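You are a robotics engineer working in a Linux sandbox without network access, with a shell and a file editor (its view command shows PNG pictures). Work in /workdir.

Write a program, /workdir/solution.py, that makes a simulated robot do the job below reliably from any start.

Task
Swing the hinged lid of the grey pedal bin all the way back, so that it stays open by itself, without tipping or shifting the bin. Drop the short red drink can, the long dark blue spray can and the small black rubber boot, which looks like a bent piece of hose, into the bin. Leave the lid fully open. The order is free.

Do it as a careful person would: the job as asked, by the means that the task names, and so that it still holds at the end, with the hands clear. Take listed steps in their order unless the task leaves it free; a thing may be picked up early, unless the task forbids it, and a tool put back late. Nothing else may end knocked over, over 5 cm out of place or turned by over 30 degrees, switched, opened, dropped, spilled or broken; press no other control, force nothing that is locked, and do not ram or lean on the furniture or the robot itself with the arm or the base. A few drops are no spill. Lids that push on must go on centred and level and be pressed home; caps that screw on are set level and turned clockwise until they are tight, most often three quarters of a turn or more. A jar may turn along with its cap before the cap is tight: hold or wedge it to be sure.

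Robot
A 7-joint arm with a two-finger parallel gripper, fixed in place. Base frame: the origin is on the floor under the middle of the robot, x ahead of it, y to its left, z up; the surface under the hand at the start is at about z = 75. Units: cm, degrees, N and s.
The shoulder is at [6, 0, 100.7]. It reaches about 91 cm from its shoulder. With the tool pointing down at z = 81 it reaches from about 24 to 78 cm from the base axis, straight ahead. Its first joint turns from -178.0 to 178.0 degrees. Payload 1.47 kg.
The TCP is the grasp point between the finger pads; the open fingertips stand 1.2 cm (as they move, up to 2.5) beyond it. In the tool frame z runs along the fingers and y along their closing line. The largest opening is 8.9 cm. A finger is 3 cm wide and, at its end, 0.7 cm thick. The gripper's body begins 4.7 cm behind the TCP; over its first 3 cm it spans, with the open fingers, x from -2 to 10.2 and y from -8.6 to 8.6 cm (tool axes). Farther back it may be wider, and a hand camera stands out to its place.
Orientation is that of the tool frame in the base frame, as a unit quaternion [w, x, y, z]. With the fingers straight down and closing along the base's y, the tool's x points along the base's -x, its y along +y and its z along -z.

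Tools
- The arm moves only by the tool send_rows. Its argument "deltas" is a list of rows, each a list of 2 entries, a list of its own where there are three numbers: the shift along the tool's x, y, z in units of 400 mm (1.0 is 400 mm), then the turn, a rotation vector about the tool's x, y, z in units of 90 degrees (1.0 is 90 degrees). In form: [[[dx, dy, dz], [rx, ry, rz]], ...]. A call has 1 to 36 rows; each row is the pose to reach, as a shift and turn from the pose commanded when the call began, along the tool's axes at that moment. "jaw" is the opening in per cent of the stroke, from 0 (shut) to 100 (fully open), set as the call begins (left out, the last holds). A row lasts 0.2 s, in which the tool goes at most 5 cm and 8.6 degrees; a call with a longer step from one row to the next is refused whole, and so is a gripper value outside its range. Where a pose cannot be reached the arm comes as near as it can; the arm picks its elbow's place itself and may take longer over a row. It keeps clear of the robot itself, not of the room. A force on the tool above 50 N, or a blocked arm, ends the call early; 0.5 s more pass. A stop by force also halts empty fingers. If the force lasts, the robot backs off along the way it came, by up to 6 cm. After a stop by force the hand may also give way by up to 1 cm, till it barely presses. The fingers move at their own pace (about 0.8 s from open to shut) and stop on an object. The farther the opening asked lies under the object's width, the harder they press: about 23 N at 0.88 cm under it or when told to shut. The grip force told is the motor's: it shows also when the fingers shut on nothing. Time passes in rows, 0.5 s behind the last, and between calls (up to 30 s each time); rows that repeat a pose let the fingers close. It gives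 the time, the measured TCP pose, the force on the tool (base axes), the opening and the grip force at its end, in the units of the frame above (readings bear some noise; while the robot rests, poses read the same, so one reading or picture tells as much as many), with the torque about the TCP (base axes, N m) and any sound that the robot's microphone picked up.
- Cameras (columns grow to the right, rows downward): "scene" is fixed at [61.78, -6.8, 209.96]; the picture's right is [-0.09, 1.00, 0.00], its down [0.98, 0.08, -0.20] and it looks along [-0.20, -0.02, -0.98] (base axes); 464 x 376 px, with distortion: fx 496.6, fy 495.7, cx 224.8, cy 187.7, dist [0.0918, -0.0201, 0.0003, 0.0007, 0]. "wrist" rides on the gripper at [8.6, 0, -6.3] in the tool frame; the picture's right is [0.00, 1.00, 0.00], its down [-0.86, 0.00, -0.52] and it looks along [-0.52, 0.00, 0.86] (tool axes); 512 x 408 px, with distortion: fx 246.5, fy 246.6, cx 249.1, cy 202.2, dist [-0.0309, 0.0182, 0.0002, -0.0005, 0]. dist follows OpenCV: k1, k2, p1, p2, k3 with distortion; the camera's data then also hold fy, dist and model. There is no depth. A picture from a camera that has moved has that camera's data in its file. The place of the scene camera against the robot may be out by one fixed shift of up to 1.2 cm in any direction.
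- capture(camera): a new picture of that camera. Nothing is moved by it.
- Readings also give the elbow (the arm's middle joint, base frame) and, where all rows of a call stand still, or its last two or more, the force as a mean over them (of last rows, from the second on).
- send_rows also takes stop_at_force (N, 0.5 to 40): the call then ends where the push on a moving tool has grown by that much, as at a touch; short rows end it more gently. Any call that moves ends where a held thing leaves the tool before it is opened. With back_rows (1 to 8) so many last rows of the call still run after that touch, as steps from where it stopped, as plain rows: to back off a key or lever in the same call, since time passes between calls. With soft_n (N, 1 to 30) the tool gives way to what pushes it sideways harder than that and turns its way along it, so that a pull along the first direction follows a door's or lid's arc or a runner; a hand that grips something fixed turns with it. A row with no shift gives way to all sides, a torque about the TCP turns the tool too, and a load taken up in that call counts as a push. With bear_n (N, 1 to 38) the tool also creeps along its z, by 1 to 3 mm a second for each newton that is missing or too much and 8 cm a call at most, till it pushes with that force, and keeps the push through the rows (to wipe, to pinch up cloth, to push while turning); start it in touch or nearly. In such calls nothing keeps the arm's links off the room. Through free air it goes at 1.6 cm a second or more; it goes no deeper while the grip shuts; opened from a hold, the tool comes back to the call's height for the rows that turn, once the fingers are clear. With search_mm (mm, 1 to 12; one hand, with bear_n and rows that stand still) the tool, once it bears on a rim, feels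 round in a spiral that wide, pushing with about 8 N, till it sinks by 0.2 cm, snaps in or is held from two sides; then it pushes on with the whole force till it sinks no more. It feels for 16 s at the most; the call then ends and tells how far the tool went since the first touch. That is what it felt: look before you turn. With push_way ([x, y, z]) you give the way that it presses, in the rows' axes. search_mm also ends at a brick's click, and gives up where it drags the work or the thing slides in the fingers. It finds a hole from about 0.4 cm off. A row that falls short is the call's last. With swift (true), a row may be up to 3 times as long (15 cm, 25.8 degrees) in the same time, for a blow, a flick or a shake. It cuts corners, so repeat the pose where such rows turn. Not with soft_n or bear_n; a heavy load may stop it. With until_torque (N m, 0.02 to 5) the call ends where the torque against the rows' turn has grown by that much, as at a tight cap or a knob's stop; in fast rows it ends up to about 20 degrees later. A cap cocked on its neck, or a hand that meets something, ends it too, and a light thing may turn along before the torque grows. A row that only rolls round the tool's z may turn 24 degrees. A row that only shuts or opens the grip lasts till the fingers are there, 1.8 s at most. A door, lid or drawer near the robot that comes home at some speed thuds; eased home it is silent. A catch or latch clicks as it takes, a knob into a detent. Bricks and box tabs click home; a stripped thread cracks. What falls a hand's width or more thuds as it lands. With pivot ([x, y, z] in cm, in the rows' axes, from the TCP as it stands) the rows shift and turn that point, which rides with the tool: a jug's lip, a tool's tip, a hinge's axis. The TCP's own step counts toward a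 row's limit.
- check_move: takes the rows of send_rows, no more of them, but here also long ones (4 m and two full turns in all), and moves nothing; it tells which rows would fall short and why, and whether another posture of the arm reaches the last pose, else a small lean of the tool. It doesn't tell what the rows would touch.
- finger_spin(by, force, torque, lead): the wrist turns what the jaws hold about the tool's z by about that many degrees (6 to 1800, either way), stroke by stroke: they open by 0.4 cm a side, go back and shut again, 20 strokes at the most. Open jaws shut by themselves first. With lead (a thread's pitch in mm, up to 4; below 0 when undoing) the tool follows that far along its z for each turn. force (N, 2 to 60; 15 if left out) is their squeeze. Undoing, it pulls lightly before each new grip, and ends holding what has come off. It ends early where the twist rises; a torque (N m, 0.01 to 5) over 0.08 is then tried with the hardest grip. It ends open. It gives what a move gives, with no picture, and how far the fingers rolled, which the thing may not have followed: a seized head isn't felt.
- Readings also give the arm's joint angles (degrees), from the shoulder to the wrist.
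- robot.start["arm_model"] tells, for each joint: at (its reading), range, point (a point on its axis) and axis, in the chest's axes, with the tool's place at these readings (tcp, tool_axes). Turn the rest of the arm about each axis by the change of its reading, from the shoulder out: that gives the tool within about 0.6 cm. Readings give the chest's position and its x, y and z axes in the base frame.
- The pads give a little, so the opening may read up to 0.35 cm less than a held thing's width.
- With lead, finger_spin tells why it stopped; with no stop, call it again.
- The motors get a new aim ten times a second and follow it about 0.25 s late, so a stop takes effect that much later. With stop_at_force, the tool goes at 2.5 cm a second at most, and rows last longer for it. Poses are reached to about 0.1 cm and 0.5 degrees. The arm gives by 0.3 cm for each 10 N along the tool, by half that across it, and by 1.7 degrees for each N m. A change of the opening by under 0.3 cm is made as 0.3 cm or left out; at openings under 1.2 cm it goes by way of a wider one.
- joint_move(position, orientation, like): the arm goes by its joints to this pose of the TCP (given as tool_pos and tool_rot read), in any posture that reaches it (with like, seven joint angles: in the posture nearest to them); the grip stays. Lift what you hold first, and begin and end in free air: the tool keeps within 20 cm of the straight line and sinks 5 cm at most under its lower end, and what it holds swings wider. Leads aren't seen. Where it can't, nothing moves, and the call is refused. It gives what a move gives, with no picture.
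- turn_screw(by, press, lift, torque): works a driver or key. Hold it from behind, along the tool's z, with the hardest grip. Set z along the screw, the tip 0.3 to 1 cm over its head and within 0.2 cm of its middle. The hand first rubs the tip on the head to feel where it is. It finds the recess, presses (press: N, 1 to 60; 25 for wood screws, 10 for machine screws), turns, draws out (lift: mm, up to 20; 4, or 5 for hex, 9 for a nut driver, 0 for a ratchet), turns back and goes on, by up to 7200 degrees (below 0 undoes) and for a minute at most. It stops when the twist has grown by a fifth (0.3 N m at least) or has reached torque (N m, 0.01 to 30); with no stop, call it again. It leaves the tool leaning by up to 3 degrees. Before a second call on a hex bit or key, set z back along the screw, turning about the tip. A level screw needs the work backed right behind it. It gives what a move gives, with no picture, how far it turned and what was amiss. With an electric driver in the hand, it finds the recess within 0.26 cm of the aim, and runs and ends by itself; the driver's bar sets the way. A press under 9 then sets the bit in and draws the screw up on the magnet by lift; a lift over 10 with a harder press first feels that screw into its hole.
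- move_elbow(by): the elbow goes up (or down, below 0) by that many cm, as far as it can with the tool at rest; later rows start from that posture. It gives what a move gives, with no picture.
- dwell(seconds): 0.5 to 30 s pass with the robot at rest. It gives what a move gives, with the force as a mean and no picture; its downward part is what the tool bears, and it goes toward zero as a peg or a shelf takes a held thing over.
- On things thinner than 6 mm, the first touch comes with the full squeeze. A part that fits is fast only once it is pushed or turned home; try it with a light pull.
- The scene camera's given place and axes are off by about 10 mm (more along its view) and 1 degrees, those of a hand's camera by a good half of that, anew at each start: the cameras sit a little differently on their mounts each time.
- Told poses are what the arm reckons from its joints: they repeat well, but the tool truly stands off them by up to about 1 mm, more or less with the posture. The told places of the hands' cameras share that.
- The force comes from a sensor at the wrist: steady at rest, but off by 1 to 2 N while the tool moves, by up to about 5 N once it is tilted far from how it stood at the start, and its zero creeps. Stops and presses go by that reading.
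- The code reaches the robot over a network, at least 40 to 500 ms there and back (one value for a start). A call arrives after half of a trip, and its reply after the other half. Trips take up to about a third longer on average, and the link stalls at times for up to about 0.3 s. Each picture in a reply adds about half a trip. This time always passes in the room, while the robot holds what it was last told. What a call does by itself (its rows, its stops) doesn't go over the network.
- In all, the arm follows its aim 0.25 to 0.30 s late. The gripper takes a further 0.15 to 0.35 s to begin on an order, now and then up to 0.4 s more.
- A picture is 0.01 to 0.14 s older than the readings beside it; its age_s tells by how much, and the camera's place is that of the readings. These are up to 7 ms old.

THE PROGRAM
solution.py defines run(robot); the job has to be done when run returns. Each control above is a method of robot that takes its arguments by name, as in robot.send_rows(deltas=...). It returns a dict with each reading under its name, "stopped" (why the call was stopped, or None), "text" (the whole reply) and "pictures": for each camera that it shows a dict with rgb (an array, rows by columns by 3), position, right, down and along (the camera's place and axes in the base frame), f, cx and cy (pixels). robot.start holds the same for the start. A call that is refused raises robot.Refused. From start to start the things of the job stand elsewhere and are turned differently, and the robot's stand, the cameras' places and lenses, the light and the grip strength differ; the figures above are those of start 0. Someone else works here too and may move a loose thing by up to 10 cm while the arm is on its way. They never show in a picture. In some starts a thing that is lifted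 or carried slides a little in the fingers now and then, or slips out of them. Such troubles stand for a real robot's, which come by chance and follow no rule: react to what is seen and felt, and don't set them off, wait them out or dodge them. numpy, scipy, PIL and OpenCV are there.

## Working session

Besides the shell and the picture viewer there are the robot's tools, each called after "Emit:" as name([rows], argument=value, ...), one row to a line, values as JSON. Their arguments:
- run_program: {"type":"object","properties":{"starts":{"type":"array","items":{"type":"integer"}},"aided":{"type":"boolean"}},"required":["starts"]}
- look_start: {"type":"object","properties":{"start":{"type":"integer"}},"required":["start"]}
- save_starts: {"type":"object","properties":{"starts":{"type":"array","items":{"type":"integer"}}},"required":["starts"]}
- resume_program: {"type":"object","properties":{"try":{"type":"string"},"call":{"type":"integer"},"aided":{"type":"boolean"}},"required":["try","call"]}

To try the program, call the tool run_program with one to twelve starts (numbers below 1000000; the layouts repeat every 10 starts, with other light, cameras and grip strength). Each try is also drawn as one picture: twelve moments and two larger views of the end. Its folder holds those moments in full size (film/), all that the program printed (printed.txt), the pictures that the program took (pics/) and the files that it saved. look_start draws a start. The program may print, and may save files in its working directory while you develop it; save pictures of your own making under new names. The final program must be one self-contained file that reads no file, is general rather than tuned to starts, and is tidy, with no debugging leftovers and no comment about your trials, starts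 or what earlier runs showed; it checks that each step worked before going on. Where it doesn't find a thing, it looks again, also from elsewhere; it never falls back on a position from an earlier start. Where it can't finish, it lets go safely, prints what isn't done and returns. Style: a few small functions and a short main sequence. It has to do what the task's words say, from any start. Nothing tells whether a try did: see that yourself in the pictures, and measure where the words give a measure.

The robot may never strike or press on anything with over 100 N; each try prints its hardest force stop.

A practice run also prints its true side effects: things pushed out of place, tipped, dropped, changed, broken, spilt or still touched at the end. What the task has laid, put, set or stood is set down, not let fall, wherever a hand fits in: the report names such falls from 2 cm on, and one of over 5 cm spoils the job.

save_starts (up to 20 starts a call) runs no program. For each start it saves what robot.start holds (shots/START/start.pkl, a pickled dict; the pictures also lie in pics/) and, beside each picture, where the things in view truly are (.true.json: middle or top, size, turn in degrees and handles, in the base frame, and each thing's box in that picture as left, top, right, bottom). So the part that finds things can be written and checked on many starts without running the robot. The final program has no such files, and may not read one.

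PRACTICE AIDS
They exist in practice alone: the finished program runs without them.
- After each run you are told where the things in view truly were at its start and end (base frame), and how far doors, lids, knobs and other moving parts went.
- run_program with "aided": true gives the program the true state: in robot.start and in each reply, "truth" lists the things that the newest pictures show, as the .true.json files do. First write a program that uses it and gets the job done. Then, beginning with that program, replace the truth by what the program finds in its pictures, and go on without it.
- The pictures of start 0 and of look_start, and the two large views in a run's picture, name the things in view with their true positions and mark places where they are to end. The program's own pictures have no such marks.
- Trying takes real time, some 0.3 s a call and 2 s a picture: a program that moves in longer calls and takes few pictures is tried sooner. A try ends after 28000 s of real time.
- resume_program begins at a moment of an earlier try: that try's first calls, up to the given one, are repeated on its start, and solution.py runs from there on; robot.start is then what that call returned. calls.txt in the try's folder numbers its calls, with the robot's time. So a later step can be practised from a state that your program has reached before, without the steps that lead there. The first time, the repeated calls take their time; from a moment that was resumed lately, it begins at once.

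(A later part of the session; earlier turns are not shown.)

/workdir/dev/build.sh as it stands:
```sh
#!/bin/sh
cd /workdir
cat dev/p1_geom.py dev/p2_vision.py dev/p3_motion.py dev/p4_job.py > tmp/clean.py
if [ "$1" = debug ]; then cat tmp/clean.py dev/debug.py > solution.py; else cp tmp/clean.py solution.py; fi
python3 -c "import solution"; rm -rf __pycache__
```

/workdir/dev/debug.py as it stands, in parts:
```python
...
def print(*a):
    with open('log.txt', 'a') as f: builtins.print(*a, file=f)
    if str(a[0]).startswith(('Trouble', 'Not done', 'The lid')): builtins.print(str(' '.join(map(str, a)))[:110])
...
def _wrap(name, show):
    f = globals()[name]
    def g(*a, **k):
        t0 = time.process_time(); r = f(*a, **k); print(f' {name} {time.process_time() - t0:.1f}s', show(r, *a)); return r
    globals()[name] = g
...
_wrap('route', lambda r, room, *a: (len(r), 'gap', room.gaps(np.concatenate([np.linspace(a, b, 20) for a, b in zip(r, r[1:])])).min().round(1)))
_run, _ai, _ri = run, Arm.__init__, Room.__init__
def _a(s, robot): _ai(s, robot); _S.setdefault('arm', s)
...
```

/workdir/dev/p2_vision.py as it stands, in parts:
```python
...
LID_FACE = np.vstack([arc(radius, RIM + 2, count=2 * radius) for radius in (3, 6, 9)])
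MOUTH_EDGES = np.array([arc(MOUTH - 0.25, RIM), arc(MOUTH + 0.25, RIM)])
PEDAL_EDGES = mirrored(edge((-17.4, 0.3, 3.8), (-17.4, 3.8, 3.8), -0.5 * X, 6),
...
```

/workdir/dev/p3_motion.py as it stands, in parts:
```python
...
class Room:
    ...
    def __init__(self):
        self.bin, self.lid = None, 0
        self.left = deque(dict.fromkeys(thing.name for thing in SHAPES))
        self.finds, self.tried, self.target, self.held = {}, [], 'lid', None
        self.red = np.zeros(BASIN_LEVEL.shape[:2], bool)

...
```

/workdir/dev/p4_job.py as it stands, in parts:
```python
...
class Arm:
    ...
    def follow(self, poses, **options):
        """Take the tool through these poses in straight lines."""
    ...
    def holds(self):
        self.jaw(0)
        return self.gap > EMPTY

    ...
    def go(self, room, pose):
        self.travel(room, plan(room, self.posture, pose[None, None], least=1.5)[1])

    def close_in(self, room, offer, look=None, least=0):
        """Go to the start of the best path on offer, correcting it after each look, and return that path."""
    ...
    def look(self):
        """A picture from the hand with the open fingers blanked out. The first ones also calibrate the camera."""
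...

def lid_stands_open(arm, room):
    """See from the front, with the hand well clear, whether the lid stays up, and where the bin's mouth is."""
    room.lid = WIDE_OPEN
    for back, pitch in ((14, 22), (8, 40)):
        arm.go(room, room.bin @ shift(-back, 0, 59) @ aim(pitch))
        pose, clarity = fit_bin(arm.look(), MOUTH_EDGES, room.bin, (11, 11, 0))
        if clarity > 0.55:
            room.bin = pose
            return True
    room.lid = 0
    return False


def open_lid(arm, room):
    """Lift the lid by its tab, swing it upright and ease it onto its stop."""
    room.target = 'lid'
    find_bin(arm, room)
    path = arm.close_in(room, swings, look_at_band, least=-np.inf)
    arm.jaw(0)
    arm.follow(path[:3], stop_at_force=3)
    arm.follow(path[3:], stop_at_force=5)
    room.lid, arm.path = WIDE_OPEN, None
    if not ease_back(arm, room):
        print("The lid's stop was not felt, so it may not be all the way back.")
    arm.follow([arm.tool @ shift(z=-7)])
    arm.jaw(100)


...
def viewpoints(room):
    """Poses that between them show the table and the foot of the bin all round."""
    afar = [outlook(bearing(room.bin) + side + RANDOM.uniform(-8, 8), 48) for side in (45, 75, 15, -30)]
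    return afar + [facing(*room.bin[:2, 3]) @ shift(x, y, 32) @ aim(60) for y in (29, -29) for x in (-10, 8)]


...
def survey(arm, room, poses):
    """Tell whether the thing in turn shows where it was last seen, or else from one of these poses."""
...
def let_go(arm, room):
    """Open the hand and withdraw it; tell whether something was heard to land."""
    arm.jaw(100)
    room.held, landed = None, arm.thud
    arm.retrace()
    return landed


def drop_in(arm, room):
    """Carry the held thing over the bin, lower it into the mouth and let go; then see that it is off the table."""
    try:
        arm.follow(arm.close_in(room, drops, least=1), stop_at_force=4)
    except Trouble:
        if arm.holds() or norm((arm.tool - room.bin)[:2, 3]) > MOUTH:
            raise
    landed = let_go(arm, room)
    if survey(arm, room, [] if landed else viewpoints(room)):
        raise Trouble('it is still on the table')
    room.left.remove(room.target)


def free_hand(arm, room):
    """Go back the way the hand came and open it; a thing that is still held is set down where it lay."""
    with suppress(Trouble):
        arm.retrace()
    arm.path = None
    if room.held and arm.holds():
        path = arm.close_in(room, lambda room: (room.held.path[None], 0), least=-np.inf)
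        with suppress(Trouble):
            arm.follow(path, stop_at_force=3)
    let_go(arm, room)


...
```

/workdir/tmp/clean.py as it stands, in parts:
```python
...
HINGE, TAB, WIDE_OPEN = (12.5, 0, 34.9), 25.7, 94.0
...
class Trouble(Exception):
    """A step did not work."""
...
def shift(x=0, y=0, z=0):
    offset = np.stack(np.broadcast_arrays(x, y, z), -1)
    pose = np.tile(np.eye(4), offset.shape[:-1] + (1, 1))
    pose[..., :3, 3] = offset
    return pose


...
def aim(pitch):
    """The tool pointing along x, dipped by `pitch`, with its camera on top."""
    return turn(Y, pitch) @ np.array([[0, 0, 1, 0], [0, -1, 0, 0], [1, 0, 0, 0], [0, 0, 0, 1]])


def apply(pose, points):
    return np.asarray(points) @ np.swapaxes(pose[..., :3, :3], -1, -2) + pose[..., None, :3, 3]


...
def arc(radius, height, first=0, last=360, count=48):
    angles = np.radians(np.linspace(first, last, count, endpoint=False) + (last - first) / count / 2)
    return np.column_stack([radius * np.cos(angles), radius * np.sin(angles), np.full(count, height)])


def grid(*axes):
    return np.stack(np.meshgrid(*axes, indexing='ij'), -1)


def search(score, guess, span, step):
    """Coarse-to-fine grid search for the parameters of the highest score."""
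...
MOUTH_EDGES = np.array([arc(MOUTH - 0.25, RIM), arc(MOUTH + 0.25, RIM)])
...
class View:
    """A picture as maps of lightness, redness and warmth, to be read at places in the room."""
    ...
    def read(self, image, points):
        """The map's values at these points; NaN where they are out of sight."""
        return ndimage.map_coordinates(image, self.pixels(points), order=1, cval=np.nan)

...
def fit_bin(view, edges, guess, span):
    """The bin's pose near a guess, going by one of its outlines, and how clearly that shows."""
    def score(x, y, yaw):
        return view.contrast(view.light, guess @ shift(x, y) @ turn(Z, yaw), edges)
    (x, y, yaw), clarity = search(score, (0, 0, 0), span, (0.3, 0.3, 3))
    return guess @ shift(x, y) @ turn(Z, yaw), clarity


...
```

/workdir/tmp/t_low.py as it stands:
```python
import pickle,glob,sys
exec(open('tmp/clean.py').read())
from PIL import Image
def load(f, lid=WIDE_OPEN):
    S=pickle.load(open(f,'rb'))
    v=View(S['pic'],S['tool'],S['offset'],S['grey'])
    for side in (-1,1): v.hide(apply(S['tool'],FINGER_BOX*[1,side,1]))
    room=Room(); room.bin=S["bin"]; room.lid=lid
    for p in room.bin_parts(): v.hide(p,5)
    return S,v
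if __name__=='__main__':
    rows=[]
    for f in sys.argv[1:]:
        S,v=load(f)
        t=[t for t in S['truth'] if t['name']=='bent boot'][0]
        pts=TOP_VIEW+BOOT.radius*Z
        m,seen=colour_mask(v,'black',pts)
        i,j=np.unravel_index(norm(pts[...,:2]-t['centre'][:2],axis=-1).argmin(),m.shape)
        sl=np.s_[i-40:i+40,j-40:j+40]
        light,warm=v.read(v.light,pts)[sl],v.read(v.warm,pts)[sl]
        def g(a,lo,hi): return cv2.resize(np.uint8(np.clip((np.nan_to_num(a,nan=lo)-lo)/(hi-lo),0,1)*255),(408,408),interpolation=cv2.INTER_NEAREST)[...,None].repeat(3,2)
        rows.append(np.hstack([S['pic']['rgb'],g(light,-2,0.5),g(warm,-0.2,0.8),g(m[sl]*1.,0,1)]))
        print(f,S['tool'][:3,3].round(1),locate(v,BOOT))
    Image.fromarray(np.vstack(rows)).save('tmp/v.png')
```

View /workdir/runs/019_start104/film.png

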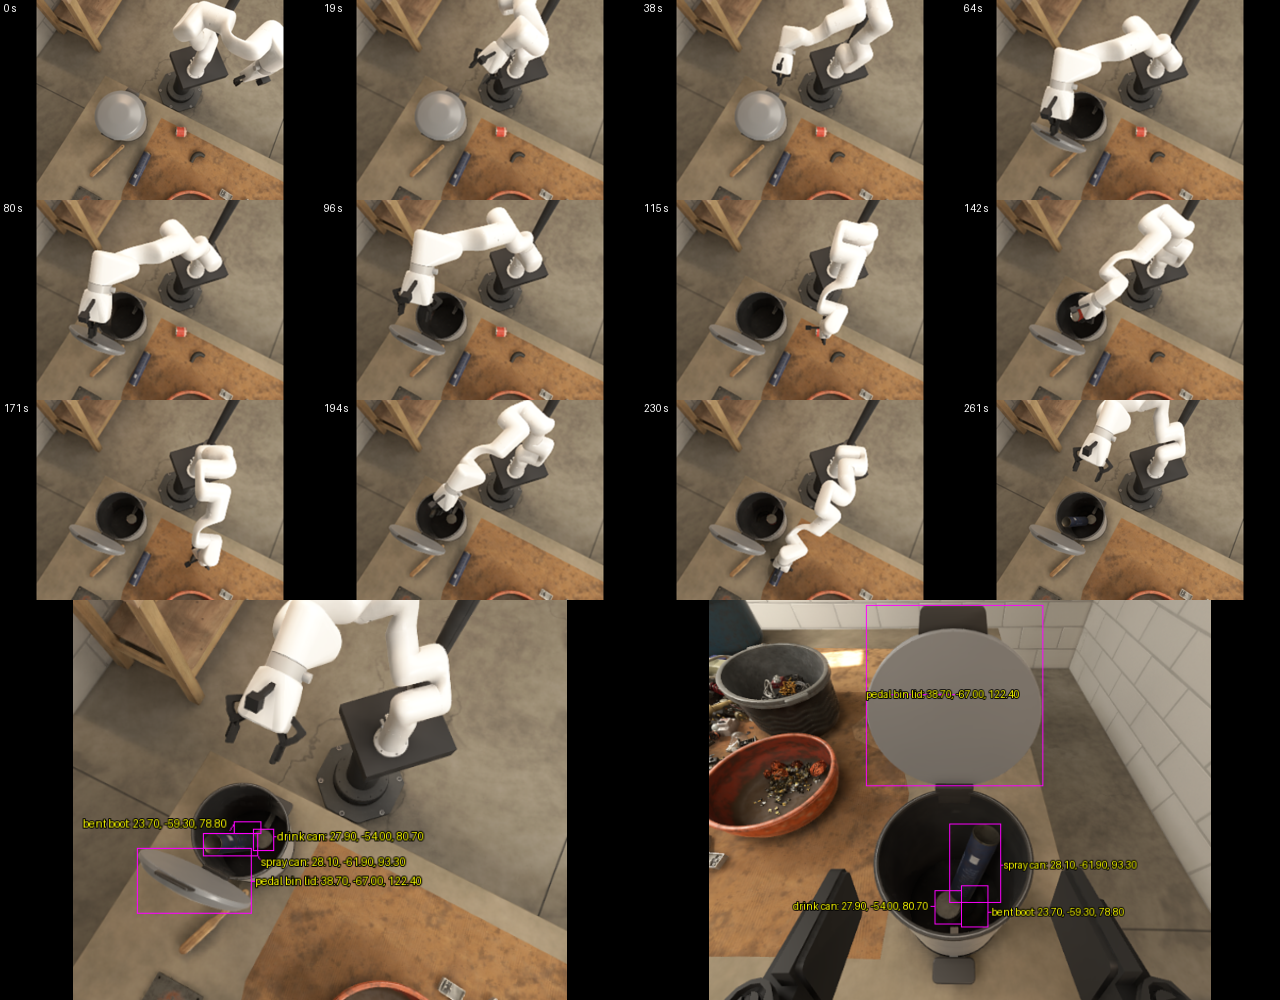

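Emit:
run_program(starts=[110,111,112,113,114,115,116,117,118,119,124,129])

```text
start 110: the program ran to its end; ended at 322 s after 146 calls; force stops 0; side effects: none; picture: runs/020_start110/film.png
truly, at the start (base frame, cm): pedal bin lid middle [59.9, -25.0, 111.3], turned to -0.0 degrees (shut 0.0, open 94.0); drink can middle [41.4, 12.1, 78.2], turned 74.0 degrees; bent boot middle [53.3, 11.2, 76.4], turned 128.0 degrees; spray can middle [65.7, 19.2, 77.8], turned 73.0 degrees
truly, at the end (base frame, cm): pedal bin lid middle [74.8, -25.0, 122.4], turned to 94.0 degrees (shut 0.0, open 94.0); drink can middle [56.7, -23.1, 80.7], turned -40.0 degrees; bent boot middle [65.1, -31.2, 78.8], turned 74.0 degrees; spray can middle [62.0, -29.0, 93.2], turned -52.0 degrees
truly, parts that move: pedal bin lid turns from 0 (shut) to 94 (open) degrees: -0 at the start, -0 to 94 on the way, 94 at the end; pedal turns from 0 (shut) to 6 (open) degrees: -0 at the start, -0 to -0 on the way, -0 at the end
Trouble with the spray can: stopped in row 7: the held thing left the tool; the commanded pose is now the measured one.
Trouble with the spray can: stopped in row 6: the held thing left the tool; the commanded pose is now the measured one.

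start 111: the program ran to its end; ended at 287 s after 149 calls; force stops 0; side effects: none; picture: runs/020_start111/film.png
truly, at the start (base frame, cm): pedal bin lid middle [59.9, -15.0, 111.3], turned to -0.0 degrees (shut 0.0, open 94.0); drink can middle [59.8, 30.4, 78.2], turned 129.0 degrees; bent boot middle [44.6, 29.9, 76.4], turned -68.0 degrees; spray can middle [58.9, 6.2, 77.8], turned 16.0 degrees
truly, at the end (base frame, cm): pedal bin lid middle [74.8, -15.0, 122.4], turned to 94.0 degrees (shut 0.0, open 94.0); drink can middle [64.4, -20.4, 80.6], turned 135.0 degrees; bent boot middle [67.1, -14.7, 78.8], turned 121.0 degrees; spray can middle [57.1, -14.9, 87.7], turned -143.0 degrees
truly, parts that move: pedal bin lid turns from 0 (shut) to 94 (open) degrees: -0 at the start, -0 to 94 on the way, 94 at the end; pedal turns from 0 (shut) to 6 (open) degrees: -0 at the start, -0 to -0 on the way, -0 at the end
Trouble with the boot: stopped in row 7: the held thing left the tool; the commanded pose is now the measured one.
Trouble with the boot: the held thing left the tool; the commanded pose is now the measured one.

start 112: the program ran to its end; ended at 326 s after 165 calls; force stops 0; side effects: none; picture: runs/020_start112/film.png
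truly, at the start (base frame, cm): pedal bin lid middle [59.9, -20.0, 111.3], turned to -0.0 degrees (shut 0.0, open 94.0); drink can middle [45.4, 18.0, 78.2], turned 58.0 degrees; bent boot middle [61.2, 28.7, 76.4], turned 95.0 degrees; spray can middle [71.3, 0.0, 77.8], turned 164.0 degrees
truly, at the end (base frame, cm): pedal bin lid middle [74.8, -20.0, 122.4], turned to 94.0 degrees (shut 0.0, open 94.0); drink can middle [56.3, -18.6, 80.7], turned 106.0 degrees; waste bin top [60.0, -20.0, 77.4], turned -90.0 degrees; bent boot middle [63.8, -19.2, 80.1], turned 131.0 degrees; spray can middle [57.8, -24.3, 88.3], turned 24.0 degrees
truly, parts that move: pedal bin lid turns from 0 (shut) to 94 (open) degrees: -0 at the start, -0 to 94 on the way, 94 at the end; pedal turns from 0 (shut) to 6 (open) degrees: -0 at the start, -0 to -0 on the way, -0 at the end
Trouble with the spray can: the held thing left the tool; the commanded pose is now the measured one.
Trouble with the spray can: the held thing left the tool; the commanded pose is now the measured one.
Trouble with the spray can: the held thing left the tool; the commanded pose is now the measured one.

start 113: the program ran to its end; ended at 261 s after 127 calls; force stops 0; side effects: none; picture: runs/020_start113/film.png
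truly, at the start (base frame, cm): pedal bin lid middle [54.9, -25.0, 111.3], turned to -0.0 degrees (shut 0.0, open 94.0); drink can middle [46.9, 4.8, 78.2], turned -8.0 degrees; bent boot middle [42.6, 25.6, 76.4], turned 153.0 degrees; spray can middle [71.0, 5.7, 77.8], turned 178.0 degrees
truly, at the end (base frame, cm): pedal bin lid middle [69.8, -25.0, 122.4], turned to 94.0 degrees (shut 0.0, open 94.0); drink can middle [62.4, -23.1, 80.7], turned -128.0 degrees; bent boot middle [55.2, -31.2, 78.8], turned 106.0 degrees; spray can middle [52.3, -23.8, 87.7], turned -27.0 degrees
truly, parts that move: pedal bin lid turns from 0 (shut) to 94 (open) degrees: -0 at the start, -0 to 94 on the way, 94 at the end; pedal turns from 0 (shut) to 6 (open) degrees: -0 at the start, -0 to -0 on the way, -0 at the end
Trouble with the drink can: it has moved.

start 114: the program ran to its end; ended at 274 s after 143 calls; force stops 0; side effects: none; picture: runs/020_start114/film.png
truly, at the start (base frame, cm): pedal bin lid middle [28.2, -56.5, 111.3], turned to -0.0 degrees (shut 0.0, open 94.0); drink can middle [44.8, -25.6, 78.2], turned -111.0 degrees; bent boot middle [63.1, -20.9, 76.4], turned 111.0 degrees; spray can middle [58.1, -57.2, 77.8], turned 136.0 degrees
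truly, at the end (base frame, cm): pedal bin lid middle [38.7, -67.0, 122.4], turned to 94.0 degrees (shut 0.0, open 94.0); drink can middle [26.5, -63.1, 80.5], turned -70.0 degrees; waste bin top [28.3, -56.6, 77.4], turned -135.0 degrees; bent boot middle [22.0, -53.2, 78.8], turned 63.0 degrees; spray can middle [30.4, -55.6, 80.2], turned 113.0 degrees
truly, parts that move: pedal bin lid turns from 0 (shut) to 94 (open) degrees: -0 at the start, -0 to 94 on the way, 94 at the end; pedal turns from 0 (shut) to 6 (open) degrees: -0 at the start, -0 to -0 on the way, -0 at the end
Trouble with the spray can: stopped in row 5: the held thing left the tool; the commanded pose is now the measured one.

start 115: the program ran to its end; ended at 230 s after 110 calls; force stops 0; side effects: none; picture: runs/020_start115/film.png
truly, at the start (base frame, cm): pedal bin lid middle [59.9, -20.0, 111.3], turned to -0.0 degrees (shut 0.0, open 94.0); drink can middle [46.0, 0.1, 78.2], turned -178.0 degrees; bent boot middle [52.1, 44.3, 76.4], turned 113.0 degrees; spray can middle [64.9, 22.6, 77.8], turned -72.0 degrees
truly, at the end (base frame, cm): pedal bin lid middle [74.8, -20.0, 122.4], turned to 94.0 degrees (shut 0.0, open 94.0); drink can middle [62.8, -26.4, 80.5], turned 128.0 degrees; bent boot middle [53.9, -18.4, 78.8], turned -16.0 degrees; spray can middle [64.0, -19.9, 88.3], turned 179.0 degrees
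truly, parts that move: pedal bin lid turns from 0 (shut) to 94 (open) degrees: -0 at the start, -0 to 94 on the way, 94 at the end; pedal turns from 0 (shut) to 6 (open) degrees: -0 at the start, -0 to -0 on the way, -0 at the end

start 116: the program ran to its end; ended at 231 s after 115 calls; force stops 0; side effects: none; picture: runs/020_start116/film.png
truly, at the start (base frame, cm): pedal bin lid middle [59.9, -15.0, 111.3], turned to -0.0 degrees (shut 0.0, open 94.0); drink can middle [57.4, 13.2, 78.2], turned 36.0 degrees; bent boot middle [65.5, 41.4, 76.4], turned -178.0 degrees; spray can middle [80.0, 10.3, 77.8], turned -148.0 degrees
truly, at the end (base frame, cm): pedal bin lid middle [74.8, -15.0, 122.4], turned to 94.0 degrees (shut 0.0, open 94.0); drink can middle [66.0, -17.4, 80.6], turned -57.0 degrees; bent boot middle [51.7, -11.7, 78.8], turned -98.0 degrees; spray can middle [61.7, -15.4, 86.7], turned 166.0 degrees
truly, parts that move: pedal bin lid turns from 0 (shut) to 94 (open) degrees: -0 at the start, -0 to 94 on the way, 94 at the end; pedal turns from 0 (shut) to 6 (open) degrees: -0 at the start, -0 to -0 on the way, -0 at the end

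start 117: the program ran to its end; ended at 234 s after 126 calls; force stops 0; side effects: none; picture: runs/020_start117/film.png
truly, at the start (base frame, cm): pedal bin lid middle [59.9, -20.0, 111.3], turned to -0.0 degrees (shut 0.0, open 94.0); drink can middle [71.6, 2.0, 78.2], turned 78.0 degrees; bent boot middle [45.4, 28.5, 76.4], turned -83.0 degrees; spray can middle [59.1, 15.6, 77.8], turned -169.0 degrees
truly, at the end (base frame, cm): pedal bin lid middle [74.8, -20.0, 122.4], turned to 94.0 degrees (shut 0.0, open 94.0); drink can middle [63.9, -13.7, 80.5], turned 49.0 degrees; waste bin top [60.0, -20.0, 77.4], turned -90.0 degrees; bent boot middle [59.4, -28.8, 79.2], turned 162.0 degrees; spray can middle [57.5, -18.3, 87.7], turned 43.0 degrees
truly, parts that move: pedal bin lid turns from 0 (shut) to 94 (open) degrees: -0 at the start, -0 to 94 on the way, 94 at the end; pedal turns from 0 (shut) to 6 (open) degrees: -0 at the start, -0 to -0 on the way, -0 at the end
Trouble with the spray can: it has moved.

start 118: the program ran to its end; ended at 803 s after 503 calls; force stops 0; side effects: none; picture: runs/020_start118/film.png
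truly, at the start (base frame, cm): pedal bin lid middle [56.5, 21.1, 111.3], turned to -0.0 degrees (shut 0.0, open 94.0); drink can middle [31.1, 23.6, 78.2], turned -104.0 degrees; bent boot middle [18.6, 38.2, 76.4], turned -72.0 degrees; spray can middle [25.7, 54.7, 77.8], turned -52.0 degrees
truly, at the end (base frame, cm): pedal bin lid middle [67.0, 31.7, 122.4], turned to 94.0 degrees (shut 0.0, open 94.0); drink can middle [61.6, 27.5, 81.9], turned -42.0 degrees; bent boot middle [54.3, 27.5, 78.8], turned -36.0 degrees; spray can middle [55.1, 19.3, 80.2], turned -39.0 degrees; pedal bin middle [56.6, 21.2, 92.2], turned -45.0 degrees; pedal middle [46.0, 10.6, 78.9], turned to -0.0 degrees (shut 0.0, open 6.0)
truly, parts that move: pedal bin lid turns from 0 (shut) to 94 (open) degrees: -0 at the start, -0 to 94 on the way, 94 at the end; pedal turns from 0 (shut) to 6 (open) degrees: -0 at the start, -0 to -0 on the way, -0 at the end
Trouble with the drink can: it has moved.
Trouble with the spray can: the held thing left the tool; the commanded pose is now the measured one.
Trouble with the spray can: not found on the table.
Trouble with the spray can: not found on the table.
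Trouble with the spray can: not found on the table.
Trouble with the spray can: not found on the table.
Trouble with the spray can: not found on the table.
Trouble with the spray can: not found on the table.
Trouble with the spray can: not found on the table.
Trouble with the spray can: not found on the table.
Trouble with the spray can: not found on the table.
Trouble with the spray can: not found on the table.
Trouble with the spray can: not found on the table.
Trouble with the spray can: not found on the table.
Trouble with the spray can: not found on the table.
Trouble with the spray can: not found on the table.
Trouble with the spray can: not found on the table.
Not done: spray can

start 119: the program ran to its end; ended at 299 s after 130 calls; force stops 0; side effects: none; picture: runs/020_start119/film.png
truly, at the start (base frame, cm): pedal bin lid middle [60.0, 24.7, 111.3], turned to -0.0 degrees (shut 0.0, open 94.0); drink can middle [44.8, 38.0, 78.2], turned 71.0 degrees; bent boot middle [27.9, 55.7, 76.4], turned -82.0 degrees; spray can middle [62.2, 51.9, 77.8], turned 41.0 degrees
truly, at the end (base frame, cm): pedal bin lid middle [70.6, 35.2, 122.4], turned to 94.0 degrees (shut 0.0, open 94.0); drink can middle [66.2, 29.1, 80.5], turned 30.0 degrees; bent boot middle [57.4, 27.2, 78.8], turned 59.0 degrees; spray can middle [63.8, 22.0, 88.8], turned -36.0 degrees
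truly, parts that move: pedal bin lid turns from 0 (shut) to 94 (open) degrees: -0 at the start, -0 to 94 on the way, 94 at the end; pedal turns from 0 (shut) to 6 (open) degrees: -0 at the start, -0 to -0 on the way, -0 at the end
Trouble with the spray can: stopped in row 4: the held thing left the tool; the commanded pose is now the measured one.

start 124: the program ran to its end; ended at 228 s after 124 calls; force stops 0; side effects: none; picture: runs/020_start124/film.png
truly, at the start (base frame, cm): pedal bin lid middle [28.2, -56.5, 111.3], turned to -0.0 degrees (shut 0.0, open 94.0); drink can middle [44.8, -25.6, 78.2], turned -111.0 degrees; bent boot middle [63.1, -20.9, 76.4], turned 111.0 degrees; spray can middle [58.1, -57.2, 77.8], turned 136.0 degrees
truly, at the end (base frame, cm): pedal bin lid middle [38.7, -67.0, 122.4], turned to 94.0 degrees (shut 0.0, open 94.0); drink can middle [28.3, -63.7, 80.5], turned -84.0 degrees; bent boot middle [23.2, -60.5, 80.4], turned 36.0 degrees; spray can middle [29.5, -59.2, 87.1], turned 112.0 degrees
truly, parts that move: pedal bin lid turns from 0 (shut) to 94 (open) degrees: -0 at the start, -0 to 94 on the way, 94 at the end; pedal turns from 0 (shut) to 6 (open) degrees: -0 at the start, -0 to -0 on the way, -0 at the end

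start 129: the program ran to its end; ended at 212 s after 113 calls; force stops 0; side effects: none; picture: runs/020_start129/film.png
truly, at the start (base frame, cm): pedal bin lid middle [60.0, 24.7, 111.3], turned to -0.0 degrees (shut 0.0, open 94.0); drink can middle [44.8, 38.0, 78.2], turned 71.0 degrees; bent boot middle [27.9, 55.7, 76.4], turned -82.0 degrees; spray can middle [62.2, 51.9, 77.8], turned 41.0 degrees
truly, at the end (base frame, cm): pedal bin lid middle [70.6, 35.2, 122.4], turned to 94.0 degrees (shut 0.0, open 94.0); drink can middle [66.3, 29.5, 80.5], turned 41.0 degrees; waste bin top [60.1, 24.7, 77.4], turned -45.0 degrees; bent boot middle [53.8, 24.9, 78.8], turned -38.0 degrees; spray can middle [61.1, 26.0, 80.2], turned -49.0 degrees
truly, parts that move: pedal bin lid turns from 0 (shut) to 94 (open) degrees: -0 at the start, -0 to 94 on the way, 94 at the end; pedal turns from 0 (shut) to 6 (open) degrees: -0 at the start, -0 to -0 on the way, -0 at the end
```

```bash
cd /workdir && cp solution.py tmp/solution_v1.py && python3 - <<'EOF'
import glob,numpy as np,cv2
from PIL import Image
ims=[]
for d in ('020_start118','020_start117','020_start111','020_start114','019_start107','019_start109'):
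    f=sorted(glob.glob(f'runs/{d}/pics/*wrist.png'))
    if d=='020_start118':
        import json
        f=[x for x in f if json.load(open(x.replace('.png','.json')))['position'][2]>140]
    im=np.array(Image.open(f[-1]))[170:408,130:370]
    ims.append(cv2.resize(np.uint8(255*(im/255)**0.55),None,fx=1.3,fy=1.3))
Image.fromarray(np.hstack(ims)).save('tmp/v.png')
EOF
```

```text
(no output)
```

View /workdir/tmp/v.png

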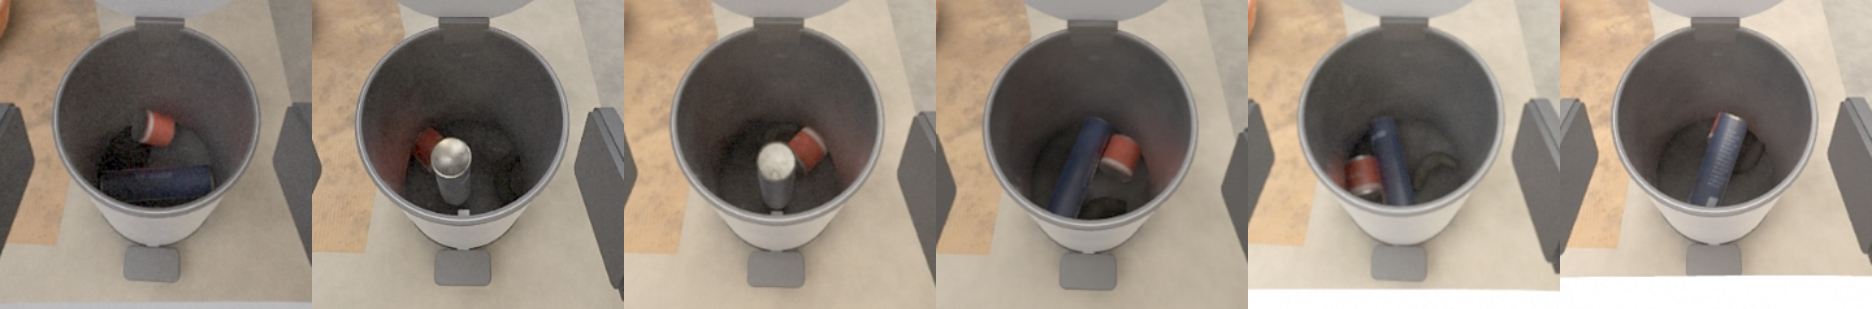

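```bash
cd /workdir && cat > tmp/t_inside.py <<'EOF'
__name__='x'
exec(open('tmp/t_low.py').read())
import re
np.set_printoptions(precision=2,suppress=True,linewidth=200)
FL=grid(np.arange(-10.5,11,0.5),np.arange(-10.5,11,0.5),[4])[:,:,0]
def inside(f):
    S=pickle.load(open(f,'rb')); v=View(S['pic'],S['tool'],S['offset'],S['grey'])
    pose,c=fit_bin(v,MOUTH_EDGES,S['bin'],(1,1,0))
    m=v.read(v.light,apply(pose,FL.reshape(-1,3))).reshape(FL.shape[:2])
    ok=(norm(FL[...,:2],axis=-1)<10.5)&(FL[...,0]>-4.5+FL[...,1]**2/40)
    return ndimage.gaussian_filter(m,1),ok
res={}
for d in sorted(glob.glob(sys.argv[1])):
    log=open(d+'/log.txt').read().split('\n')
    caps=[(i,int(l.split()[1])) for i,l in enumerate(log) if l.startswith('   cap') and ('check_lid' in l[:40] or 'lid_stands' in l[:40])]
    M=[inside(glob.glob(f'{d}/snap_{n:02d}_*')[0]) for _,n in caps[:9]]
    for k in range(len(M)-1):
        seg=log[caps[k][0]:caps[k+1][0]]
        drop=[j for j,l in enumerate(seg) if 'thud' in l and 'gap=8.' in l]
        kind='none'
        if drop: g=float(re.search(r'gap=([\d.]+)',seg[drop[0]-1]).group(1)); kind='boot' if g<4 else 'spray' if g<5.9 else 'drink'
        a,ok=M[k]; b,_=M[k+1]; df=(b-a)[ok]; df=np.abs(df-np.median(df))
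        res.setdefault(kind,[]).append((np.percentile(df,97),np.percentile(df,99),d[-7:],k))
for k,v in res.items():
    print(k,len(v),np.sort([x[0] for x in v]))
print(sorted(res['none'])[-4:])
EOF
python3 tmp/t_inside.py 'runs/01[2-5]_start*'
```

```text
spray 42 [0.46 0.58 0.59 0.63 0.67 0.68 0.69 0.7  0.71 0.73 0.74 0.77 0.78 0.79 0.82 0.82 0.93 0.98 0.99 0.99 1.   1.07 1.11 1.11 1.16 1.19 1.29 1.36 1.38 2.   2.09 2.17 2.19 2.23 2.23 2.26 2.27 2.28 2.3
 2.39 2.5  2.57]
none 46 [0.03 0.04 0.04 0.05 0.05 0.06 0.07 0.07 0.07 0.07 0.07 0.08 0.08 0.08 0.09 0.09 0.09 0.09 0.09 0.09 0.09 0.09 0.1  0.1  0.1  0.1  0.1  0.1  0.1  0.1  0.1  0.1  0.1  0.1  0.11 0.11 0.11 0.13 0.14
 0.18 0.19 0.25 0.41 0.57 1.05 2.83]
boot 40 [0.26 0.27 0.32 0.33 0.41 0.46 0.49 0.57 0.63 0.74 0.75 0.77 0.8  0.82 0.85 0.86 0.86 0.87 0.88 0.88 0.91 0.92 0.93 0.93 0.96 0.98 0.99 0.99 1.   1.01 1.07 1.08 1.09 1.14 1.17 1.23 1.35 1.5  1.62
 1.91]
drink 41 [0.17 0.43 0.57 0.58 0.69 0.69 0.71 0.73 0.73 0.75 0.75 0.76 0.76 0.77 0.78 0.79 0.8  0.81 0.81 0.82 0.82 0.83 0.83 0.83 0.84 0.85 0.86 0.87 0.89 0.9  0.9  0.9  0.91 0.94 0.96 1.24 1.44 1.72 1.82
 1.91 1.93]
[(np.float32(0.40705884), np.float32(0.4819529), 'start36', 6), (np.float32(0.5746703), np.float32(0.6544512), 'start22', 2), (np.float32(1.0484855), np.float32(1.2843251), 'start36', 5), (np.float32(2.8258398), np.float32(2.921525), 'start20', 1)]
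```

```bash
cd /workdir && python3 - <<'EOF'
import glob
for d,ks in (('012_start20',[1]),('012_start22',[2]),('013_start36',[5,6])):
    log=open(f'runs/{d}/log.txt').read().split('\n')
    caps=[i for i,l in enumerate(log) if l.startswith('   cap') and 'check_lid' in l[:40]]
    for k in ks:
        print(d,k,[l[:60] for l in log[caps[k]:caps[k+1]] if 'left the tool' in l or 'Trouble' in l])
        for i in (caps[k],caps[k+1]): print('    ',[x[:38] for x in log[i].split("('")[1:] if x[:5] in ('drink','bent ','spray')])
EOF
python3 - <<'EOF'
def sub(p,*pairs):
    s=open(p).read()
    for a,b in pairs:
        assert s.count(a)==1,(p,a,s.count(a))
        s=s.replace(a,b)
    open(p,'w').write(s)
sub('/workdir/dev/p2_vision.py',
("MOUTH_EDGES = ","BIN_FLOOR = np.vstack([arc(radius, 4, count=6 * radius) for radius in range(1, 11)])\nMOUTH_EDGES = "))
sub('/workdir/dev/p3_motion.py',("self.bin, self.lid = None, 0\n","self.bin, self.lid, self.inside = None, 0, None\n"))
s=open('/workdir/dev/p4_job.py').read()
i=s.index('def lid_stands_open'); j=s.index('def open_lid')
s=s[:i]+'''def lid_stands_open(arm, room):
    """See from above whether the lid stays up by itself; note where the bin's mouth is and how its floor looks."""
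    room.lid = WIDE_OPEN
    for back, pitch in ((10, 34), (14, 22)):
        arm.go(room, room.bin @ shift(-back, 0, 59) @ aim(pitch))
        view = arm.look()
        pose, clarity = fit_bin(view, MOUTH_EDGES, room.bin, (11, 11, 0))
        if clarity > 0.55:
            room.bin, room.inside = pose, view.read(ndimage.gaussian_filter(view.light, 2), apply(pose, BIN_FLOOR))
            return True
    room.lid = 0
    return False


'''+s[j:]
i=s.index('def drop_in'); j=s.index('def free_hand')
s=s[:i]+'''def fell_in(arm, room):
    """Tell whether something new shows on the bin's floor."""
    before = room.inside
    return lid_stands_open(arm, room) and np.mean(np.abs(room.inside - before) > 0.25) > 0.03


def drop_in(arm, room):
    """Carry the held thing over the bin, lower it into the mouth and let go; then make sure where it went."""
    try:
        arm.follow(arm.close_in(room, drops, least=1), stop_at_force=4)
    except Trouble:
        if arm.holds():
            raise
    landed = let_go(arm, room)
    if survey(arm, room, [] if landed else viewpoints(room)):
        raise Trouble('it is back on the table')
    if not (landed or fell_in(arm, room)):
        raise Trouble('it was lost on the way')
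    room.left.remove(room.target)


'''+s[j:]
open('/workdir/dev/p4_job.py','w').write(s)
s=open('/workdir/dev/debug.py').read()
s=s.replace("_run, _ai, _ri =","""_lso = lid_stands_open
def lid_stands_open(arm, room):
    b = room.inside; r = _lso(arm, room)
    if b is not None: print(' inside', np.nanmedian(room.inside - b).round(2), np.mean(np.abs(room.inside - b) > 0.25).round(3), np.isnan(room.inside).sum(), list(room.left))
    return r
_wrap('fell_in', lambda r, *a: r)
_run, _ai, _ri =""")
open('/workdir/dev/debug.py','w').write(s)
EOF
dev/build.sh debug
```

```text
012_start20 1 []
     ["drink', [41.4, 12.1, 78.2], 74.0, 0), ", "bent ', [53.3, 11.2, 76.4], 128.0, 11)", "spray', [58.0, -24.0, 87.7], -177.0, 9"]
     ["drink', [59.0, -24.2, 101.3], -22.0, 9", "bent ', [53.3, 11.2, 76.4], 128.0, 11)", "spray', [58.1, -24.0, 87.7], -87.0, 90"]
012_start22 2 []
     ["drink', [52.4, -22.4, 80.7], 52.0, 90)", "bent ', [61.2, 28.7, 76.4], 95.0, 11),", "spray', [63.4, -19.8, 87.4], 179.0, 56"]
     ["drink', [52.2, -22.9, 80.7], 27.0, 90)", "bent ', [58.2, -13.5, 78.8], -148.0, 1", "spray', [63.3, -20.3, 87.4], -177.0, 5"]
013_start36 5 []
     ["drink', [59.5, -15.0, 82.0], -6.0, 126", "bent ', [63.0, 1.9, 76.4], 117.0, 169)", "spray', [79.9, 8.0, 77.8], -147.0, 89)"]
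     ["drink', [66.6, -18.9, 80.5], -28.0, 14", "bent ', [63.0, 1.9, 76.4], 117.0, 169)", "spray', [59.6, -12.8, 80.2], -169.0, 3"]
013_start36 6 []
     ["drink', [66.6, -18.9, 80.5], -28.0, 14", "bent ', [63.0, 1.9, 76.4], 117.0, 169)", "spray', [59.6, -12.8, 80.2], -169.0, 3"]
     ["drink', [66.7, -18.8, 80.6], -27.0, 13", "bent ', [54.7, -20.7, 80.1], 149.0, 10", "spray', [59.6, -12.8, 80.2], -169.0, 3"]
```

Emit:
run_program(starts=[118,70,71,72,73,74,75,76,77,79], aided=true)

```text
start 118: the program ran to its end; ended at 260 s after 130 calls; force stops 0; side effects: none; picture: runs/021_start118/film.png
truly, at the start (base frame, cm): pedal bin lid middle [56.5, 21.1, 111.3], turned to -0.0 degrees (shut 0.0, open 94.0); drink can middle [31.1, 23.6, 78.2], turned -104.0 degrees; bent boot middle [18.6, 38.2, 76.4], turned -72.0 degrees; spray can middle [25.7, 54.7, 77.8], turned -52.0 degrees
truly, at the end (base frame, cm): pedal bin lid middle [67.0, 31.7, 122.4], turned to 94.0 degrees (shut 0.0, open 94.0); drink can middle [62.7, 16.4, 80.6], turned -130.0 degrees; bent boot middle [53.0, 13.0, 79.7], turned -11.0 degrees; spray can middle [56.0, 21.2, 83.7], turned -56.0 degrees
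truly, parts that move: pedal bin lid turns from 0 (shut) to 94 (open) degrees: -0 at the start, -0 to 94 on the way, 94 at the end; pedal turns from 0 (shut) to 6 (open) degrees: -0 at the start, -0 to -0 on the way, -0 at the end
Trouble with the spray can: stopped in row 6: the held thing left the tool; the commanded pose is now the meas

start 70: the program ran to its end; ended at 254 s after 121 calls; force stops 0; side effects: none; picture: runs/021_start70/film.png
truly, at the start (base frame, cm): pedal bin lid middle [59.9, -25.0, 111.3], turned to -0.0 degrees (shut 0.0, open 94.0); drink can middle [41.4, 12.1, 78.2], turned 74.0 degrees; bent boot middle [53.3, 11.2, 76.4], turned 128.0 degrees; spray can middle [65.7, 19.2, 77.8], turned 73.0 degrees
truly, at the end (base frame, cm): pedal bin lid middle [74.8, -25.0, 122.4], turned to 94.0 degrees (shut 0.0, open 94.0); drink can middle [59.4, -17.0, 80.7], turned -14.0 degrees; bent boot middle [65.2, -26.9, 78.8], turned 4.0 degrees; spray can middle [57.7, -23.9, 87.7], turned 168.0 degrees
truly, parts that move: pedal bin lid turns from 0 (shut) to 94 (open) degrees: -0 at the start, -0 to 94 on the way, 94 at the end; pedal turns from 0 (shut) to 6 (open) degrees: -0 at the start, -0 to -0 on the way, -0 at the end

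start 71: the program ran to its end; ended at 309 s after 134 calls; force stops 0; side effects: none; picture: runs/021_start71/film.png
truly, at the start (base frame, cm): pedal bin lid middle [59.9, -15.0, 111.3], turned to -0.0 degrees (shut 0.0, open 94.0); drink can middle [59.8, 30.4, 78.2], turned 129.0 degrees; bent boot middle [44.6, 29.9, 76.4], turned -68.0 degrees; spray can middle [58.9, 6.2, 77.8], turned 16.0 degrees
truly, at the end (base frame, cm): pedal bin lid middle [74.8, -15.0, 122.4], turned to 94.0 degrees (shut 0.0, open 94.0); drink can middle [62.1, -21.7, 80.6], turned 124.0 degrees; waste bin top [60.0, -15.0, 77.4], turned -90.0 degrees; bent boot middle [55.4, -12.7, 78.8], turned -131.0 degrees; spray can middle [61.3, -12.7, 82.3], turned -28.0 degrees
truly, parts that move: pedal bin lid turns from 0 (shut) to 94 (open) degrees: -0 at the start, -0 to 94 on the way, 94 at the end; pedal turns from 0 (shut) to 6 (open) degrees: -0 at the start, -0 to -0 on the way, -0 at the end
Trouble with the spray can: it is back on the table.

start 72: the program ran to its end; ended at 254 s after 127 calls; force stops 0; side effects: none; picture: runs/021_start72/film.png
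truly, at the start (base frame, cm): pedal bin lid middle [59.9, -20.0, 111.3], turned to -0.0 degrees (shut 0.0, open 94.0); drink can middle [45.4, 18.0, 78.2], turned 58.0 degrees; bent boot middle [61.2, 28.7, 76.4], turned 95.0 degrees; spray can middle [71.3, 0.0, 77.8], turned 164.0 degrees
truly, at the end (base frame, cm): pedal bin lid middle [74.8, -20.0, 122.4], turned to 94.0 degrees (shut 0.0, open 94.0); drink can middle [52.6, -18.5, 80.6], turned -114.0 degrees; waste bin top [60.0, -20.0, 77.4], turned -90.0 degrees; bent boot middle [56.8, -25.3, 78.8], turned 86.0 degrees; spray can middle [62.5, -19.7, 80.2], turned 94.0 degrees
truly, parts that move: pedal bin lid turns from 0 (shut) to 94 (open) degrees: -0 at the start, -0 to 94 on the way, 94 at the end; pedal turns from 0 (shut) to 6 (open) degrees: -0 at the start, -0 to -0 on the way, -0 at the end
Trouble with the drink can: it has moved.

start 73: the program ran to its end; ended at 213 s after 111 calls; force stops 0; side effects: none; picture: runs/021_start73/film.png
truly, at the start (base frame, cm): pedal bin lid middle [54.9, -25.0, 111.3], turned to -0.0 degrees (shut 0.0, open 94.0); drink can middle [46.9, 4.8, 78.2], turned -8.0 degrees; bent boot middle [42.6, 25.6, 76.4], turned 153.0 degrees; spray can middle [71.0, 5.7, 77.8], turned 178.0 degrees
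truly, at the end (base frame, cm): pedal bin lid middle [69.8, -25.0, 122.4], turned to 94.0 degrees (shut 0.0, open 94.0); drink can middle [61.0, -28.0, 80.6], turned -49.0 degrees; bent boot middle [52.8, -30.1, 78.8], turned 110.0 degrees; spray can middle [58.4, -21.6, 88.2], turned -136.0 degrees
truly, parts that move: pedal bin lid turns from 0 (shut) to 94 (open) degrees: -0 at the start, -0 to 94 on the way, 94 at the end; pedal turns from 0 (shut) to 6 (open) degrees: -0 at the start, -0 to -0 on the way, -0 at the end

start 74: the program ran to its end; ended at 253 s after 142 calls; force stops 0; side effects: none; picture: runs/021_start74/film.png
truly, at the start (base frame, cm): pedal bin lid middle [28.2, -56.5, 111.3], turned to -0.0 degrees (shut 0.0, open 94.0); drink can middle [44.8, -25.6, 78.2], turned -111.0 degrees; bent boot middle [63.1, -20.9, 76.4], turned 111.0 degrees; spray can middle [58.1, -57.2, 77.8], turned 136.0 degrees
truly, at the end (base frame, cm): pedal bin lid middle [38.7, -67.0, 122.4], turned to 94.0 degrees (shut 0.0, open 94.0); drink can middle [26.6, -60.7, 81.7], turned 14.0 degrees; bent boot middle [34.0, -56.6, 78.8], turned -163.0 degrees; spray can middle [27.0, -54.0, 87.7], turned -70.0 degrees
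truly, parts that move: pedal bin lid turns from 0 (shut) to 94 (open) degrees: -0 at the start, -0 to 94 on the way, 94 at the end; pedal turns from 0 (shut) to 6 (open) degrees: -0 at the start, -0 to -0 on the way, -0 at the end
Trouble with the drink can: it has moved.

start 75: the program ran to its end; ended at 205 s after 109 calls; force stops 0; side effects: none; picture: runs/021_start75/film.png
truly, at the start (base frame, cm): pedal bin lid middle [59.9, -20.0, 111.3], turned to -0.0 degrees (shut 0.0, open 94.0); drink can middle [46.0, 0.1, 78.2], turned -178.0 degrees; bent boot middle [52.1, 44.3, 76.4], turned 113.0 degrees; spray can middle [64.9, 22.6, 77.8], turned -72.0 degrees
truly, at the end (base frame, cm): pedal bin lid middle [74.8, -20.0, 122.4], turned to 94.0 degrees (shut 0.0, open 94.0); drink can middle [55.5, -16.5, 80.7], turned -175.0 degrees; waste bin top [60.0, -20.0, 77.4], turned -90.0 degrees; bent boot middle [60.2, -14.6, 78.8], turned 100.0 degrees; spray can middle [60.3, -22.3, 80.2], turned 3.0 degrees
truly, parts that move: pedal bin lid turns from 0 (shut) to 94 (open) degrees: -0 at the start, -0 to 94 on the way, 94 at the end; pedal turns from 0 (shut) to 6 (open) degrees: -0 at the start, -0 to -0 on the way, -0 at the end

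start 76: the program ran to its end; ended at 220 s after 115 calls; force stops 0; side effects: none; picture: runs/021_start76/film.png
truly, at the start (base frame, cm): pedal bin lid middle [59.9, -15.0, 111.3], turned to -0.0 degrees (shut 0.0, open 94.0); drink can middle [57.4, 13.2, 78.2], turned 36.0 degrees; bent boot middle [65.5, 41.4, 76.4], turned -178.0 degrees; spray can middle [80.0, 10.3, 77.8], turned -148.0 degrees
truly, at the end (base frame, cm): pedal bin lid middle [74.8, -15.0, 122.4], turned to 94.0 degrees (shut 0.0, open 94.0); drink can middle [66.7, -15.3, 80.6], turned -13.0 degrees; bent boot middle [52.2, -12.4, 81.7], turned -58.0 degrees; spray can middle [62.3, -16.9, 87.1], turned 165.0 degrees
truly, parts that move: pedal bin lid turns from 0 (shut) to 94 (open) degrees: -0 at the start, -0 to 94 on the way, 94 at the end; pedal turns from 0 (shut) to 6 (open) degrees: -0 at the start, -0 to -0 on the way, -0 at the end

start 77: the program ran to its end; ended at 207 s after 113 calls; force stops 0; side effects: none; picture: runs/021_start77/film.png
truly, at the start (base frame, cm): pedal bin lid middle [59.9, -20.0, 111.3], turned to -0.0 degrees (shut 0.0, open 94.0); drink can middle [71.6, 2.0, 78.2], turned 78.0 degrees; bent boot middle [45.4, 28.5, 76.4], turned -83.0 degrees; spray can middle [59.1, 15.6, 77.8], turned -169.0 degrees
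truly, at the end (base frame, cm): pedal bin lid middle [74.8, -20.0, 122.4], turned to 94.0 degrees (shut 0.0, open 94.0); drink can middle [65.1, -15.3, 80.6], turned 95.0 degrees; bent boot middle [64.6, -23.1, 78.8], turned 2.0 degrees; spray can middle [57.6, -19.0, 87.7], turned -23.0 degrees
truly, parts that move: pedal bin lid turns from 0 (shut) to 94 (open) degrees: -0 at the start, -0 to 94 on the way, 94 at the end; pedal turns from 0 (shut) to 6 (open) degrees: -0 at the start, -0 to -0 on the way, -0 at the end

start 79: the program ran to its end; ended at 213 s after 118 calls; force stops 0; side effects: none; picture: runs/021_start79/film.png
truly, at the start (base frame, cm): pedal bin lid middle [60.0, 24.7, 111.3], turned to -0.0 degrees (shut 0.0, open 94.0); drink can middle [44.8, 38.0, 78.2], turned 71.0 degrees; bent boot middle [27.9, 55.7, 76.4], turned -82.0 degrees; spray can middle [62.2, 51.9, 77.8], turned 41.0 degrees
truly, at the end (base frame, cm): pedal bin lid middle [70.6, 35.2, 122.4], turned to 94.0 degrees (shut 0.0, open 94.0); drink can middle [62.7, 32.2, 80.6], turned -21.0 degrees; waste bin top [60.1, 24.7, 77.4], turned -45.0 degrees; bent boot middle [55.7, 20.1, 80.1], turned -105.0 degrees; spray can middle [60.8, 26.4, 80.2], turned -22.0 degrees
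truly, parts that move: pedal bin lid turns from 0 (shut) to 94 (open) degrees: -0 at the start, -0 to 94 on the way, 94 at the end; pedal turns from 0 (shut) to 6 (open) degrees: -0 at the start, -0 to -0 on the way, -0 at the end
```

```bash
cd /workdir && for d in runs/021_start*; do echo -n "$d: "; grep "^ inside" $d/log.txt | awk '{printf "%s(%s,n%s,%d) ", $3,$2,$4,NF-4}'; echo -n " | "; grep -A1 "cap.*lid_stands" $d/log.txt | grep fit_bin | sed 's/.*, //; s/)//' | sort | head -1; done; grep -h "dq=" runs/021_start*/log.txt | sed 's/.*dq=\([0-9.]*\).*/\1/' | sort -n | tail -8 | tr '\n' ' '; grep -h "^ route" runs/021_start*/log.txt | sed 's/.*float64(\([-0-9.]*\)).*/\1/' | sort -n | head -12 | tr '\n' ' '
```

```text
runs/021_start118: 0.142(0.14,n0,3) 0.188(-0.07,n0,2) 0.0(-0.08,n0,2) 0.327(-0.03,n0,1)  | 0.89
runs/021_start70: 0.118(-0.1,n0,3) 0.33(-0.03,n0,2) 0.542(-0.2,n0,1)  | 0.9
runs/021_start71: 0.133(0.12,n0,3) 0.391(-0.2,n0,2) 0.009(0.07,n0,2) 0.385(-0.09,n0,1)  | 0.89
runs/021_start72: 0.0(0.01,n0,5) 0.139(-0.04,n0,4) 0.336(-0.06,n0,2) 0.124(0.04,n0,1)  | 0.9
runs/021_start73: 0.139(0.05,n0,3) 0.276(-0.08,n0,2) 0.233(-0.03,n0,1)  | 0.89
runs/021_start74: 0.0(0.08,n0,5) 0.182(-0.1,n0,4) 0.291(-0.03,n0,2) 0.297(-0.19,n0,1)  | 0.89
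runs/021_start75: 0.127(-0.04,n0,3) 0.215(0.04,n0,2) 0.397(-0.14,n0,1)  | 0.87
runs/021_start76: 0.136(0.04,n0,3) 0.27(-0.1,n0,2) 0.324(0.04,n0,1)  | 0.89
runs/021_start77: 0.127(0.08,n0,3) 0.306(-0.05,n0,2) 0.509(-0.16,n0,1)  | 0.89
runs/021_start79: 0.464(-0.23,n0,3) 0.679(0.24,n0,2) 0.455(-0.04,n0,1)  | 0.9
5.2 5.4 5.8 6.3 7.8 8.9 16.9 123.6 2.2 2.5 2.7 3.2 3.2 3.2 3.2 3.3 3.5 3.5 3.5 3.5 
```

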